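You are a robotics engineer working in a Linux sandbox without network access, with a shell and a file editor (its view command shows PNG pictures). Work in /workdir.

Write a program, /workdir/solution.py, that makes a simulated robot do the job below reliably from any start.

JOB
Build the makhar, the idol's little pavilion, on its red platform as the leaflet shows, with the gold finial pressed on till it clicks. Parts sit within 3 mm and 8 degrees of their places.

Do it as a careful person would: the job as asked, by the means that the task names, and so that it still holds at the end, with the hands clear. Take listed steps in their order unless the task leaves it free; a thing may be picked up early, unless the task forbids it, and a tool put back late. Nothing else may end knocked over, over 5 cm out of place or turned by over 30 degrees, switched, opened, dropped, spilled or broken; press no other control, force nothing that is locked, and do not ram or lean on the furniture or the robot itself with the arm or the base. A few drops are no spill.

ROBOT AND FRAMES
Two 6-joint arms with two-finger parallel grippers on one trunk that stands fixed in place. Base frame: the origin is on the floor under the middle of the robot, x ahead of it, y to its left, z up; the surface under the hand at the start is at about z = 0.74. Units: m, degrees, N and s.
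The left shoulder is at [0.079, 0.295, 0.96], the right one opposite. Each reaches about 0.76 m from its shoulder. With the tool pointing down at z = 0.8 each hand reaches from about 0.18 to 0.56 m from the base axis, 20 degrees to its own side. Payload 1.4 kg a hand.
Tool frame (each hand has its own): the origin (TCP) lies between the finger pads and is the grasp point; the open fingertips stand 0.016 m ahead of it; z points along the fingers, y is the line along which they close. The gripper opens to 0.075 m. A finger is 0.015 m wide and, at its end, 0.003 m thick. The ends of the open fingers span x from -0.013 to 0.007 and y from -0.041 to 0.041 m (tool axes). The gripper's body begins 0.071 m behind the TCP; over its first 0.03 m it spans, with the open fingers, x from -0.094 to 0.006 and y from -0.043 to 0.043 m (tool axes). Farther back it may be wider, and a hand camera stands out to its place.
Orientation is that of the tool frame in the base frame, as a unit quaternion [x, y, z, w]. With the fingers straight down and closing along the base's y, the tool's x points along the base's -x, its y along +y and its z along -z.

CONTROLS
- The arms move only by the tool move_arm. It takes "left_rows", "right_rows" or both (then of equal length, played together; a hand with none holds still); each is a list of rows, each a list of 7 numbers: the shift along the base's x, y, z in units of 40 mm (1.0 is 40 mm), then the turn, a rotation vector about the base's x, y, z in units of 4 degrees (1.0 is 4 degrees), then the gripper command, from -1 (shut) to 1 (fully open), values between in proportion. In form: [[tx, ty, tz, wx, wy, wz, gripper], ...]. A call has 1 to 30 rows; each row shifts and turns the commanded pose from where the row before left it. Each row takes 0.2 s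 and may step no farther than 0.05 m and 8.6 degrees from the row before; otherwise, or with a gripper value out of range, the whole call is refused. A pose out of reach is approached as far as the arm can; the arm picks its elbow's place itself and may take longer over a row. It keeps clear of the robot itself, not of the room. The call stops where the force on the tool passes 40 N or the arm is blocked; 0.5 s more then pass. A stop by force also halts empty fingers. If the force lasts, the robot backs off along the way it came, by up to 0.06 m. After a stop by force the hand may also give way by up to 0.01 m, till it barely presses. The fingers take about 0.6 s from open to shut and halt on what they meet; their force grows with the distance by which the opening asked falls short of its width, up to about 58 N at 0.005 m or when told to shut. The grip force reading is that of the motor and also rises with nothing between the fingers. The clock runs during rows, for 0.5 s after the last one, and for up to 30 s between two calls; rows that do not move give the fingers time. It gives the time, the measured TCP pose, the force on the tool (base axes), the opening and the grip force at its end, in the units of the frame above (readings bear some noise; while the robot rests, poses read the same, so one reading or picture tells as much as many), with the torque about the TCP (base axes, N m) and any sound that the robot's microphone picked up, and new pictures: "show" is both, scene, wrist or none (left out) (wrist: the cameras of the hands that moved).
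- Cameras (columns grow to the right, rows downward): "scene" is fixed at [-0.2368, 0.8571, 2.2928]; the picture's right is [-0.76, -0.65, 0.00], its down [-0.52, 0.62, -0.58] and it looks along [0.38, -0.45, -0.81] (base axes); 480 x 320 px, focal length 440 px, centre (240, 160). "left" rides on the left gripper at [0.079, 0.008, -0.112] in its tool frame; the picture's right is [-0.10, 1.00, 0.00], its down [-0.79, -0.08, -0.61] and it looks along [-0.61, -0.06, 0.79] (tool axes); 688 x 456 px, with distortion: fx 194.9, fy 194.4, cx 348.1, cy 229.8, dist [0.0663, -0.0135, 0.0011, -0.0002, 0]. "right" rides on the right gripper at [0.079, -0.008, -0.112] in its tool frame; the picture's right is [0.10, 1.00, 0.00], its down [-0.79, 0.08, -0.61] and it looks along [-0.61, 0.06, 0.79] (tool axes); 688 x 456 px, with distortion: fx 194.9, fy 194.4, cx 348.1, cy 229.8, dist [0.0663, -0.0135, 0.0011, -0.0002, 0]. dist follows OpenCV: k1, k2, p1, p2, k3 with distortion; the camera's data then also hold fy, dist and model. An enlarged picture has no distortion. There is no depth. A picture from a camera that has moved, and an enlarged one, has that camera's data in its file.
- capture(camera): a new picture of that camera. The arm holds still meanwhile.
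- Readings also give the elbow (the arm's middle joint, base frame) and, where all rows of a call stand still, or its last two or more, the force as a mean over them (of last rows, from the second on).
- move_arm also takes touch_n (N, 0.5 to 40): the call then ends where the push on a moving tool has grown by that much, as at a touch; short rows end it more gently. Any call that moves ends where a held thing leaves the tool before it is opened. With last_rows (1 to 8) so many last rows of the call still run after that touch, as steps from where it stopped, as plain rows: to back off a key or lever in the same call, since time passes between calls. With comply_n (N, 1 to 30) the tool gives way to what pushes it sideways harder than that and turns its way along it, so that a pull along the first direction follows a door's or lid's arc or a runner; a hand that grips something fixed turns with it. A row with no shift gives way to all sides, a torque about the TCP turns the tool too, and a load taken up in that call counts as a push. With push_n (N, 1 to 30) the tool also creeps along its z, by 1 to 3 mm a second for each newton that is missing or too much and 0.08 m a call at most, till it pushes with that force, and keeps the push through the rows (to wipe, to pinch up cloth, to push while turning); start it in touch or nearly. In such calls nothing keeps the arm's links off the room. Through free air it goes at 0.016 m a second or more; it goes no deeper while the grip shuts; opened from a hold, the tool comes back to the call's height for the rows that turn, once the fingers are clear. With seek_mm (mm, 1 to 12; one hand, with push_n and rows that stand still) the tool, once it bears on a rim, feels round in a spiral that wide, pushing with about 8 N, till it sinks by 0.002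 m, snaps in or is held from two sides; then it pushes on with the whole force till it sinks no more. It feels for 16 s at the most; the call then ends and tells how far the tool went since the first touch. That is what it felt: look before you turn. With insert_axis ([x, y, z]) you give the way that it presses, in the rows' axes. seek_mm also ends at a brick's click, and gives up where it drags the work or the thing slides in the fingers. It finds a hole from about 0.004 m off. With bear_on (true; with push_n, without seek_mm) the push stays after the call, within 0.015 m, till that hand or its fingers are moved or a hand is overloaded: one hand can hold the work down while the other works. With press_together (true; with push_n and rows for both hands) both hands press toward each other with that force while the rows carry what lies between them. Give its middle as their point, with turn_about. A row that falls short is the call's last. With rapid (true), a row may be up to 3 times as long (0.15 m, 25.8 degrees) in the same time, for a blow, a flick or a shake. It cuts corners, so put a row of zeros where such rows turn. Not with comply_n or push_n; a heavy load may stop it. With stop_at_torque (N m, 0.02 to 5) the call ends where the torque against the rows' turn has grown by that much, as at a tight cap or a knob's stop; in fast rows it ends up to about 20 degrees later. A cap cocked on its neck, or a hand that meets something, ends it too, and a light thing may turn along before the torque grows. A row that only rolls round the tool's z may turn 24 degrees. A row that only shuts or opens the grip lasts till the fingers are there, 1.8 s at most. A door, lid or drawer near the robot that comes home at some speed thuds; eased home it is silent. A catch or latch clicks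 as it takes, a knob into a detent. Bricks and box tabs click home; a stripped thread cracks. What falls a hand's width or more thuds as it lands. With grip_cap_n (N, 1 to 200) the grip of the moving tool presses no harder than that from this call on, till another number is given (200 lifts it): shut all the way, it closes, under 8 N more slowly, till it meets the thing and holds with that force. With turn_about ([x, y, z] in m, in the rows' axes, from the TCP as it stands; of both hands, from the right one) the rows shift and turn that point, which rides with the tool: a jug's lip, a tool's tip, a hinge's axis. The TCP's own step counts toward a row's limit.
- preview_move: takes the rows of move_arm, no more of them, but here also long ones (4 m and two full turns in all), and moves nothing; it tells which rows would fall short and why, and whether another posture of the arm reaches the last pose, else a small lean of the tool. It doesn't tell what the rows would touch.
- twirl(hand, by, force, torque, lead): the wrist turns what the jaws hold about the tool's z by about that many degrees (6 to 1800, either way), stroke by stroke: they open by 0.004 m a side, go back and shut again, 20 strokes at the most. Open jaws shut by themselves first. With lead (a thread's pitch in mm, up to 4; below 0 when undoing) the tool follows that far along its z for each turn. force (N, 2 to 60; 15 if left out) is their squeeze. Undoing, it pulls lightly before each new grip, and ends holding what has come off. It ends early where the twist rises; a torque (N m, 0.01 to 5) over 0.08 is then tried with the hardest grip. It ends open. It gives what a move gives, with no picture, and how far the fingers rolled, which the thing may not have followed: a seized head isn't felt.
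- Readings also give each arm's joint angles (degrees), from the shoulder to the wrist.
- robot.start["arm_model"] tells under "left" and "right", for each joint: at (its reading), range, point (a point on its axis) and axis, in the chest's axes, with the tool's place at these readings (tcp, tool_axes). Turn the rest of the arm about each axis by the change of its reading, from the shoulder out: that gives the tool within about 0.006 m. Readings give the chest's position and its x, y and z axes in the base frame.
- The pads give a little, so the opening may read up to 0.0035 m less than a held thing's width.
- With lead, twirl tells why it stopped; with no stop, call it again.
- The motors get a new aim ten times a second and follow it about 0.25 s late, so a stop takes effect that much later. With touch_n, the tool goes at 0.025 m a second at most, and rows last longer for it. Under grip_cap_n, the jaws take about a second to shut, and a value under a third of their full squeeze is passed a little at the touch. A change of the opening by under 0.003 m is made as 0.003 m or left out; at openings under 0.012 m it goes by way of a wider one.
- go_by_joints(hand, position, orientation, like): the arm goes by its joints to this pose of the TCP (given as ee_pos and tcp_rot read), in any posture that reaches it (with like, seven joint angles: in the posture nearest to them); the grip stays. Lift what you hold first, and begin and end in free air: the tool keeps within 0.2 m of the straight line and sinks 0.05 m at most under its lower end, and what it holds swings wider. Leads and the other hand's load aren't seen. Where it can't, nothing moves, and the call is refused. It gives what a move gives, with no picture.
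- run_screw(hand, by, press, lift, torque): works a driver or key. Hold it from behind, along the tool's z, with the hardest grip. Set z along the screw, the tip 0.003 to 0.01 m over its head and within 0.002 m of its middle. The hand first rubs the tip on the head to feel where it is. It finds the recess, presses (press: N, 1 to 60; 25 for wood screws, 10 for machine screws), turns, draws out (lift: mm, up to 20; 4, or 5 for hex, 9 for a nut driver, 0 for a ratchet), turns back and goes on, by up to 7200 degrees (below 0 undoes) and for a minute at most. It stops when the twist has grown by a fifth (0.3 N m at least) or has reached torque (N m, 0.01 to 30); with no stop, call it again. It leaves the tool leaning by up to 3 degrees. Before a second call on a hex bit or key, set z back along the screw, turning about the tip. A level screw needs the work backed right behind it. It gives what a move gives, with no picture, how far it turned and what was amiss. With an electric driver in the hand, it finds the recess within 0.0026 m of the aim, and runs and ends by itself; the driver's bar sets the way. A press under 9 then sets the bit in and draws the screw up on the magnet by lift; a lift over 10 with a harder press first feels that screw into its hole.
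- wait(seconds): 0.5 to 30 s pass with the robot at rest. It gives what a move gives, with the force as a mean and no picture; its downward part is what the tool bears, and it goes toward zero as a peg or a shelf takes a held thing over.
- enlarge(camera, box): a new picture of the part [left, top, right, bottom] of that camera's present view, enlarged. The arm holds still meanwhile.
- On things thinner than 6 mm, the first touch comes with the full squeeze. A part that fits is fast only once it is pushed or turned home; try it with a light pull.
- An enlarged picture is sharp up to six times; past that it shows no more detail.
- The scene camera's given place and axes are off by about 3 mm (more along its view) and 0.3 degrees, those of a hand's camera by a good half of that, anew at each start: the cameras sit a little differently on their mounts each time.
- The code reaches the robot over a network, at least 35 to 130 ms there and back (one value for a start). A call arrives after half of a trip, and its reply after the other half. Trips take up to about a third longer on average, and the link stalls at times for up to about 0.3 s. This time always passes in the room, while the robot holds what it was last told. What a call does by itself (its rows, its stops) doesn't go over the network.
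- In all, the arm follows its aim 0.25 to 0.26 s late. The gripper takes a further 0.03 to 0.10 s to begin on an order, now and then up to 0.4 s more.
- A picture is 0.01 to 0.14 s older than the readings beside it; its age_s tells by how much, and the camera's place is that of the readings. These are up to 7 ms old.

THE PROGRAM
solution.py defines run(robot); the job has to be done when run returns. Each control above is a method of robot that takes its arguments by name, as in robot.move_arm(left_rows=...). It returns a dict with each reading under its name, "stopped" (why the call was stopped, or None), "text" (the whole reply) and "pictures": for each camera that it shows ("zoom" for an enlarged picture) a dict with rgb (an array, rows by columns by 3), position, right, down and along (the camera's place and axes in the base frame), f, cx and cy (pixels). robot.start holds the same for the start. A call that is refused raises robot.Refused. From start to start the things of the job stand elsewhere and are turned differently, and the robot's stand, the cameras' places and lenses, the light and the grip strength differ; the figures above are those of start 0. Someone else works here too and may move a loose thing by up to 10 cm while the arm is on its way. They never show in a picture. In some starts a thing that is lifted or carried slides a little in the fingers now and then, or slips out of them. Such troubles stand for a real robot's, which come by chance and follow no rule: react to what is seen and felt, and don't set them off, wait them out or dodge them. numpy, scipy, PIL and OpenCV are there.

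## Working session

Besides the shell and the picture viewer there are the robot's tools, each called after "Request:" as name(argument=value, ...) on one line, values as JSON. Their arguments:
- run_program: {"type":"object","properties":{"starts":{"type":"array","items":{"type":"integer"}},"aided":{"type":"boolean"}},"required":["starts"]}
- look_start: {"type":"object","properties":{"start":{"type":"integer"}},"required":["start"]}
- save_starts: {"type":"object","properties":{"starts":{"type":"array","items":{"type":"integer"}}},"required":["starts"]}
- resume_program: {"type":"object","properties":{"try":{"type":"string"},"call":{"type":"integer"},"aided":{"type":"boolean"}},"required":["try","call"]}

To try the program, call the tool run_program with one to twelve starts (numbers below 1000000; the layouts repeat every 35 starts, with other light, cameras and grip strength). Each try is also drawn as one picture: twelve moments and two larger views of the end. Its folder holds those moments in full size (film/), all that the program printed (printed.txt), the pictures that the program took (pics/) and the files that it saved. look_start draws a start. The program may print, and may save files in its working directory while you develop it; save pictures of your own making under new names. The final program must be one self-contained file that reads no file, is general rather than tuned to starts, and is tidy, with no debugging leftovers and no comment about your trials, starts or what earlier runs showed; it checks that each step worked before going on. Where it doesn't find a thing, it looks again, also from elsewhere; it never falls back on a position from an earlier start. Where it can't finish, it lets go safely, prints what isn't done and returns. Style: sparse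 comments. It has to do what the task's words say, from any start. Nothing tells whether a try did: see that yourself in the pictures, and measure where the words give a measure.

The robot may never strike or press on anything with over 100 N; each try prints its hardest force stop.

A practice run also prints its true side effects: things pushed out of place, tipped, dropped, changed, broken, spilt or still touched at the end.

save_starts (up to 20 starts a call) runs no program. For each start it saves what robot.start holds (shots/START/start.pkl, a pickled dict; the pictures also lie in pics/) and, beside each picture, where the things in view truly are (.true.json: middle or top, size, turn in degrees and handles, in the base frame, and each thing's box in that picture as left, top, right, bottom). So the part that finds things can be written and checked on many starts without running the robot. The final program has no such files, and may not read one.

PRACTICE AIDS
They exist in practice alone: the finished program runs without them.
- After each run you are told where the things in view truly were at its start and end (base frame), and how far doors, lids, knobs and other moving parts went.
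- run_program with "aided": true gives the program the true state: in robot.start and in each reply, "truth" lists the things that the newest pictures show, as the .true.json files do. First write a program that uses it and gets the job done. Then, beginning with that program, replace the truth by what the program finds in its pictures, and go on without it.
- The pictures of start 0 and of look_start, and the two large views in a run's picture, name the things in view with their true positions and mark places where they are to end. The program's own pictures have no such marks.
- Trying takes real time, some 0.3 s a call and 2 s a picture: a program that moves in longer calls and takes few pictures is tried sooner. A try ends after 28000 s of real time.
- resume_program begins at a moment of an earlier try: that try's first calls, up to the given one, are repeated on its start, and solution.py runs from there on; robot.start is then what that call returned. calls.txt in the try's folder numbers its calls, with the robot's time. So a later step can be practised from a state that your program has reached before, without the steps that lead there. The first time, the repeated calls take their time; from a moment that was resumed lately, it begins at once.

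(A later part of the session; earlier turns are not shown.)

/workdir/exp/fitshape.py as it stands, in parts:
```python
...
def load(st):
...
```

View /tmp/b.png

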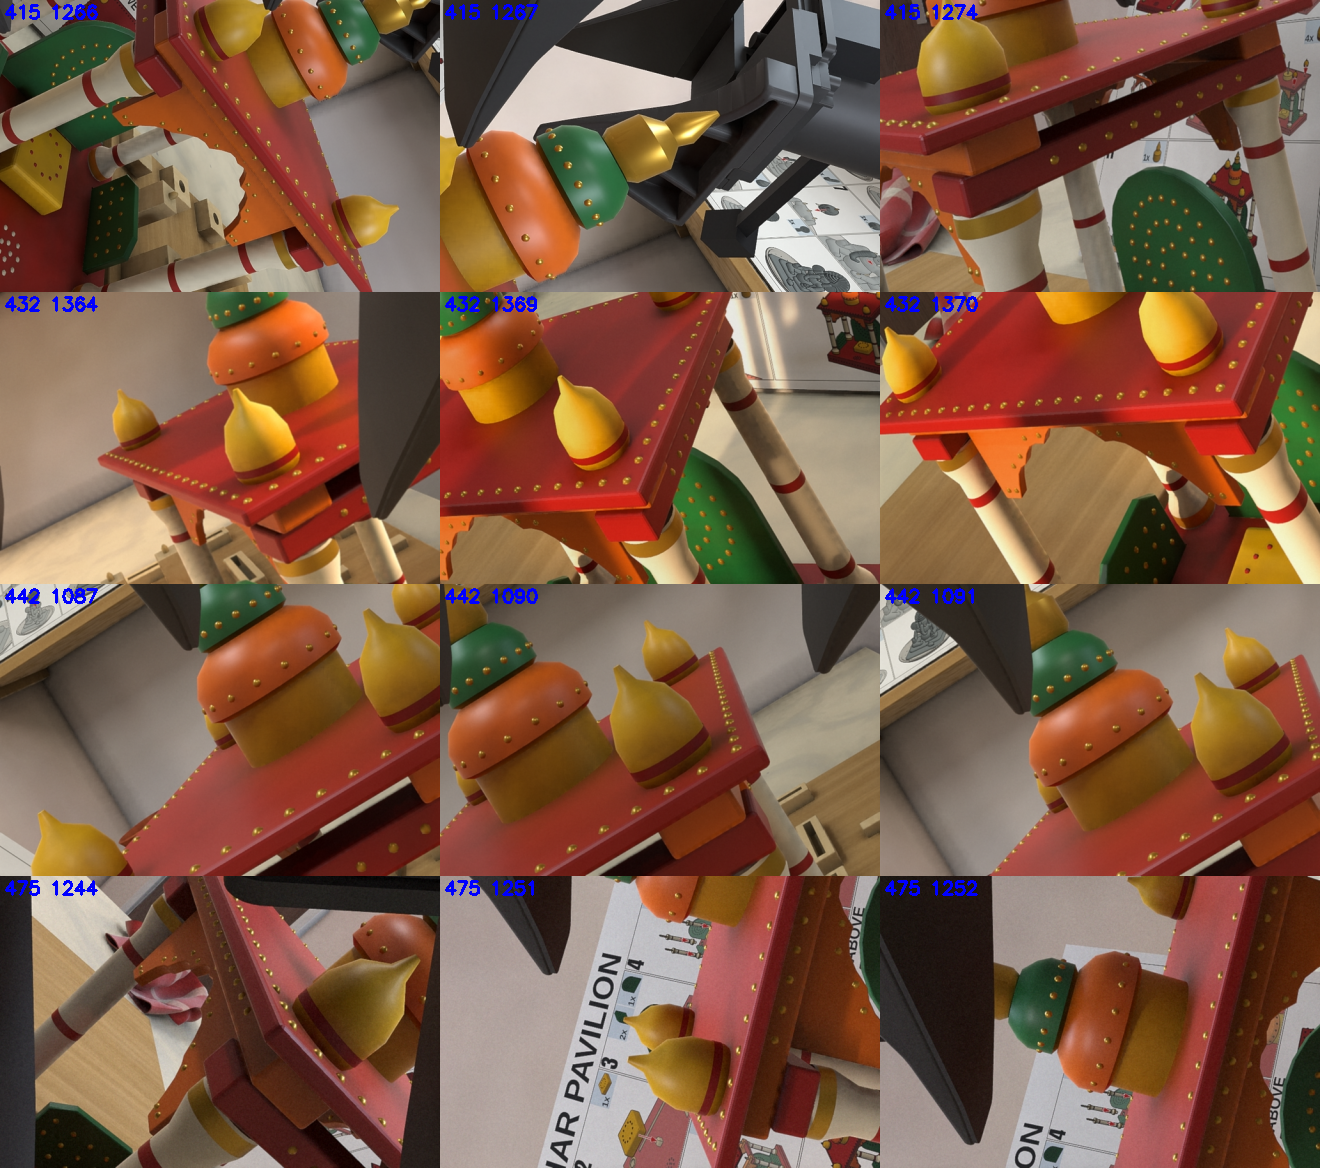

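```bash
cd /workdir && python - <<'E'
import glob,json,os,collections
for d in sorted(glob.glob('/workdir/runs/062_*')):
    fs=sorted(glob.glob(d+'/pics/*_zoom.json'),key=lambda f:int(os.path.basename(f).split('_')[0]))
    J=[(int(os.path.basename(f).split('_')[0]),json.load(open(f))) for f in fs]
    key=lambda j:(round(j['f'],1),round(j['cx'],1),round(j['cy'],1))
    c=collections.Counter(key(j) for n,j in J[:45] if j['f']<300)
    wide=[k for k,_ in c.most_common(2)]
    print(d[-3:],len(J),[(k,c[k]) for k in wide],[n for n,j in J if key(j) in wide])
E
grep -n "#" solution.py | cut -c1-170; grep -n "^import\|^from" solution.py; grep -n "print(" solution.py | cut -c1-160; grep -n -i "start [0-9]\|trial\b\|run [0-9]\|layout\|debug\|todo" solution.py | head
```

```text
415 461 [((253.0, 348.4, 282.6), 3), ((233.7, 288.5, 266.1), 1)] [4, 27, 30, 45, 58, 66, 87, 98, 103]
421 417 [((253.0, 348.4, 282.6), 3)] [4, 29, 39, 61, 82, 92, 99]
423 433 [((253.0, 348.4, 282.6), 3)] [4, 19, 49, 73, 87, 97]
426 429 [((253.0, 348.4, 282.6), 2)] [4, 19, 53]
429 420 [((253.0, 348.4, 282.6), 3)] [4, 20, 28, 54, 74, 88, 97]
432 563 [((253.0, 348.4, 282.6), 4)] [4, 20, 28, 52, 73, 87, 96, 102, 111, 118, 125, 132, 137, 146, 174, 180, 187, 196, 202, 209, 217, 223, 229, 236, 239, 249, 255, 261, 268, 276, 283, 289, 298, 303, 310, 318, 322, 332]
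436 432 [((253.0, 348.4, 282.6), 3)] [4, 20, 28, 53, 72, 84, 91]
438 434 [((253.0, 348.4, 282.6), 3), ((271.3, 474.3, 311.3), 1)] [4, 25, 26, 37]
442 416 [((253.0, 348.4, 282.6), 3)] [3, 17, 50, 74]
445 413 [((253.0, 348.4, 282.6), 3)] [4, 18, 50, 73, 86, 96]
447 425 [((253.0, 348.4, 282.6), 4)] [3, 18, 26, 49, 70]
475 483 [((253.0, 348.4, 282.6), 3)] [4, 19, 27, 53, 73, 91, 100, 113, 118, 140, 146, 789, 800, 810]
16:# ---- Poses and the arm's kinematics ----
121:# ---- The parts' shapes ----
163:        self.ridges = np.zeros((0, 14))  # point, tangent, two face normals, bevel, paint
164:        self.marks = np.zeros((0, 11))  # point, face normal, outward, paint inside, paint outside
165:        self.flanks = np.zeros((0, 5))  # radius, height, normal, paint
411:# the room's side wall and its shelf, with y counted from the middle of the board
416:# ---- Fitting shapes to pictures ----
604:        # a rim mirrors its surroundings, so the paint may show only a little farther in
623:            # the whole silhouette, and each stretch of it, may lie a little off the model
667:# ---- What is known ----
731:    # wander, joint zeros, sag, play, the arm's mount, the tool's mount
979:# ---- Clearance, grasps and routes ----
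1077:# closing line, width, contact points, how far the tips reach past them, extra cost
1297:# ---- Moving ----
1309:    STRAIGHT = rad(42)  # with the elbow bent less, the hand trails its readings: it has to go slowly and settle
1509:# ---- Looking ----
1511:# tool position, heading and lean
1647:            self.world.loosen(body, loose(0.1, [3, 0, 0]), body.T)  # it rocks in its slot
1834:# ---- Planning ----
1836:# the leaflet's steps: part, its places on the platform, height, heading, how deep it goes on
1847:        self.clear = self.depth + 0.01 * (name == "arch")  # an arch's apron gets between the beams before the pins get into it
1848:        self.proud = 0.004 * (name == "finial")  # so far it may stand above its place until it is pressed
2064:# ---- The job ----
2092:        self.spots = []  # places of the platform for which the reach was checked
6:from contextlib import suppress
7:from copy import deepcopy
8:from functools import cached_property, lru_cache
10:import cv2
11:import numpy as np
12:from scipy.linalg import block_diag
13:from scipy.spatial import ConvexHull, cKDTree
14:from scipy.spatial.transform import Rotation
2549:            print("Finished: every part is in its place and the finial clicked.")
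2551:            print(f"Not finished: {trouble}. Not in place: {[goal.name for goal in self.goals if not goal.part]}")
```

```bash
cd /workdir && python - <<'E'
import cv2,glob,os
fs=sorted(glob.glob('/workdir/runs/062_start475/pics/*.png'),key=lambda f:int(os.path.basename(f).split('_')[0]))
fs=[f for f in fs if 752<=int(os.path.basename(f).split('_')[0])<=830]
print(len(fs)); fs=fs[:30]
ims=[]
for f in fs:
    a=cv2.resize(cv2.imread(f),(264,175),interpolation=cv2.INTER_AREA); cv2.putText(a,os.path.basename(f)[:-9],(4,18),0,.6,(255,0,0),2); ims.append(a)
ims+=[0*ims[0]]*(-len(ims)%5)
cv2.imwrite('/tmp/b.png',cv2.vconcat([cv2.hconcat(ims[k:k+5]) for k in range(0,len(ims),5)]))
E
sed -n 720,790p runs/062_start475/calls.txt | awk '{printf "%s:%s:%s ", $1,$2,substr($4,1,4)}'
```

```text
34
720:713.3:move 721:714.5:move 722:715.7:move 723:716.7:move 724:716.8:prev 725:719.8:move 726:721.0:move 727:722.0:move 728:722.8:move 729:724.0:move 730:725.0:move 731:725.0:enla 732:725.2:enla 733:725.3:enla 734:725.7:prev 735:730.7:move 736:730.8:enla 737:731.3:prev 738:733.7:move 739:733.8:enla 740:734.3:enla 741:734.5:prev 742:737.9:move 743:738.7:prev 744:745.3:move 745:745.4:prev 746:747.4:move 747:747.5:enla 748:747.6:enla 749:747.7:enla 750:747.8:enla 751:747.9:enla 752:749.0:enla 753:749.3:enla 754:750.4:enla 755:750.8:prev 756:752.8:move 757:752.9:enla 758:753.0:enla 759:753.2:enla 760:753.4:enla 761:753.5:enla 762:754.6:prev 763:757.0:move 764:757.1:enla 765:757.2:enla 766:757.4:enla 767:757.5:enla 768:758.4:prev 769:763.2:move 770:763.3:enla 771:764.7:move 772:764.8:enla 773:765.8:move 774:767.2:move 775:768.4:move 776:769.6:move 777:771.0:move 778:771.1:enla 779:771.4:prev 780:775.2:move 781:775.3:enla 782:775.9:prev 783:782.2:move 784:782.4:enla 785:782.5:enla 786:782.7:enla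 787:782.8:enla 788:782.9:enla 789:783.0:enla 790:783.4:enla 
```

View /tmp/b.png

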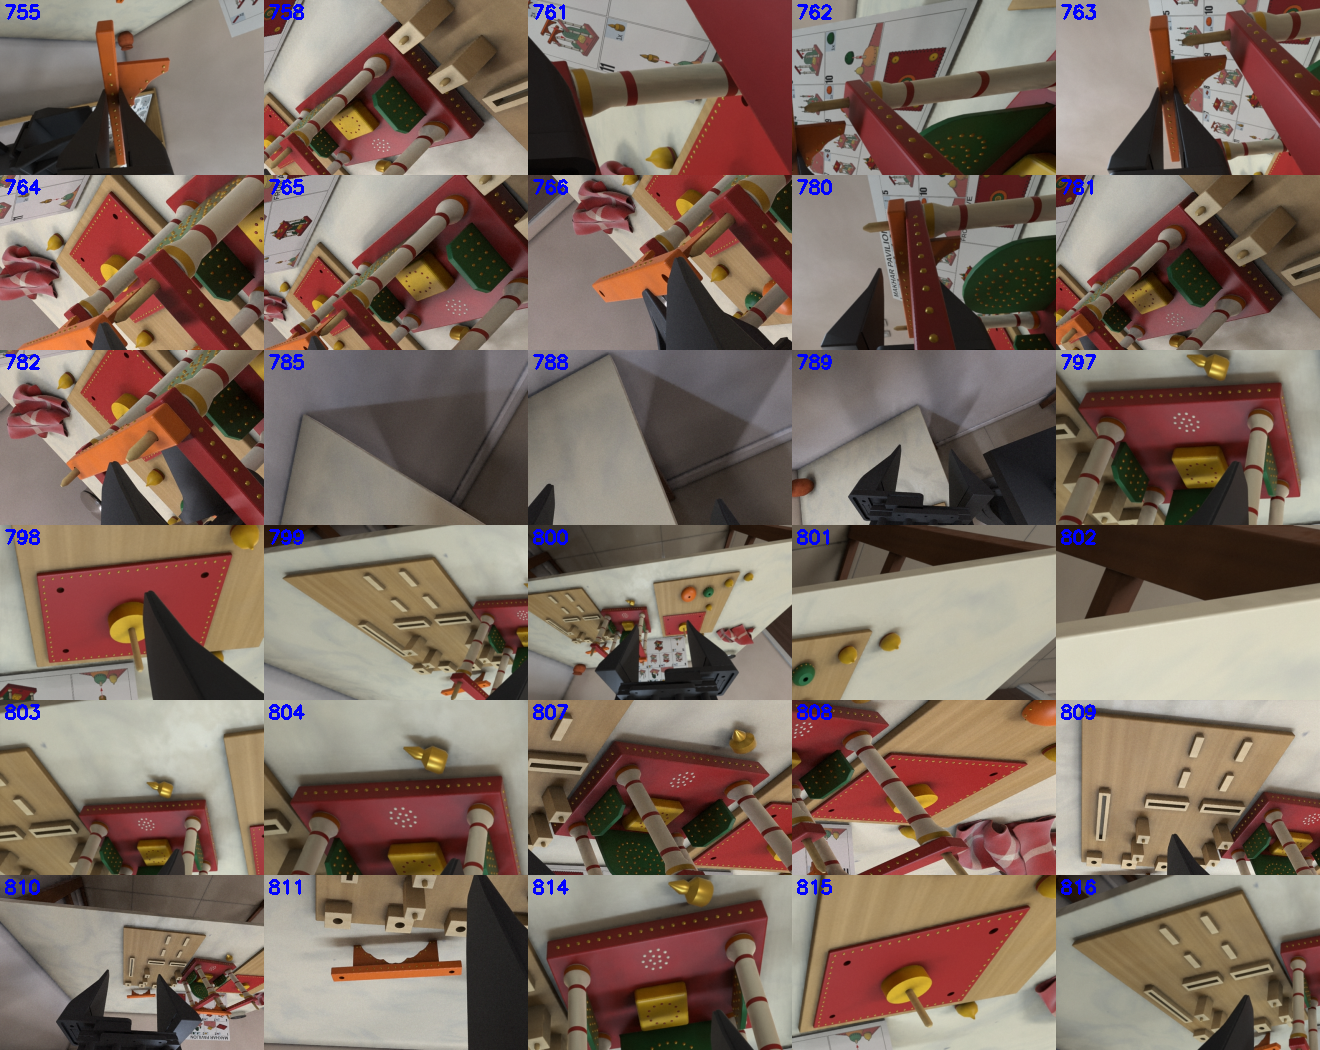

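View /workdir/runs/062_start432/film.png

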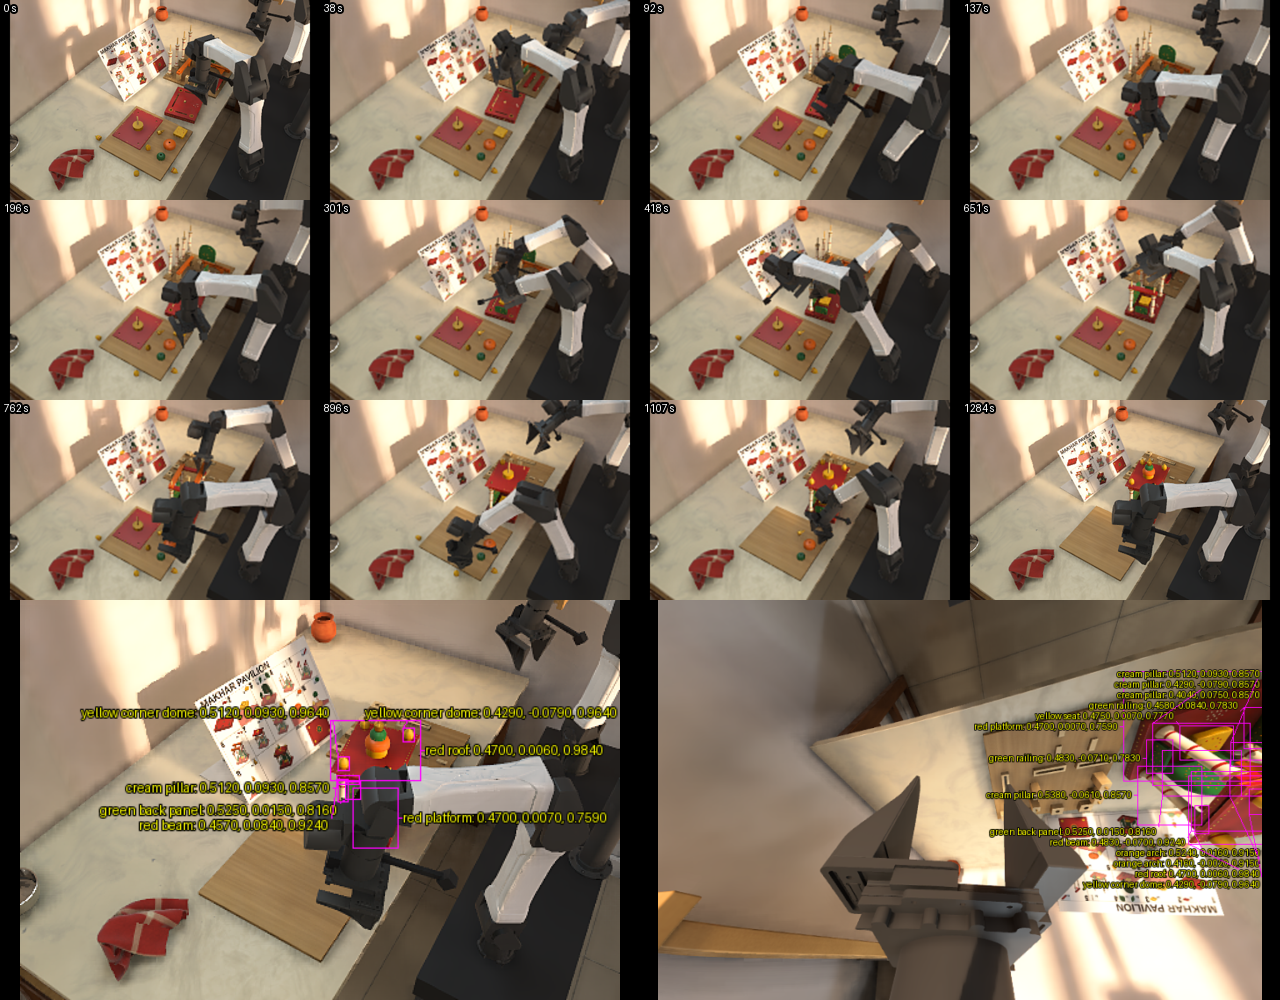

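```bash
cd /workdir && cmp solution.py keep/solution062.py && cmp solution.py runs/062_start447/solution.py && python -c "import ast;ast.parse(open('solution.py').read());print('final file is the one that was tried')"
```

```text
final file is the one that was tried
```

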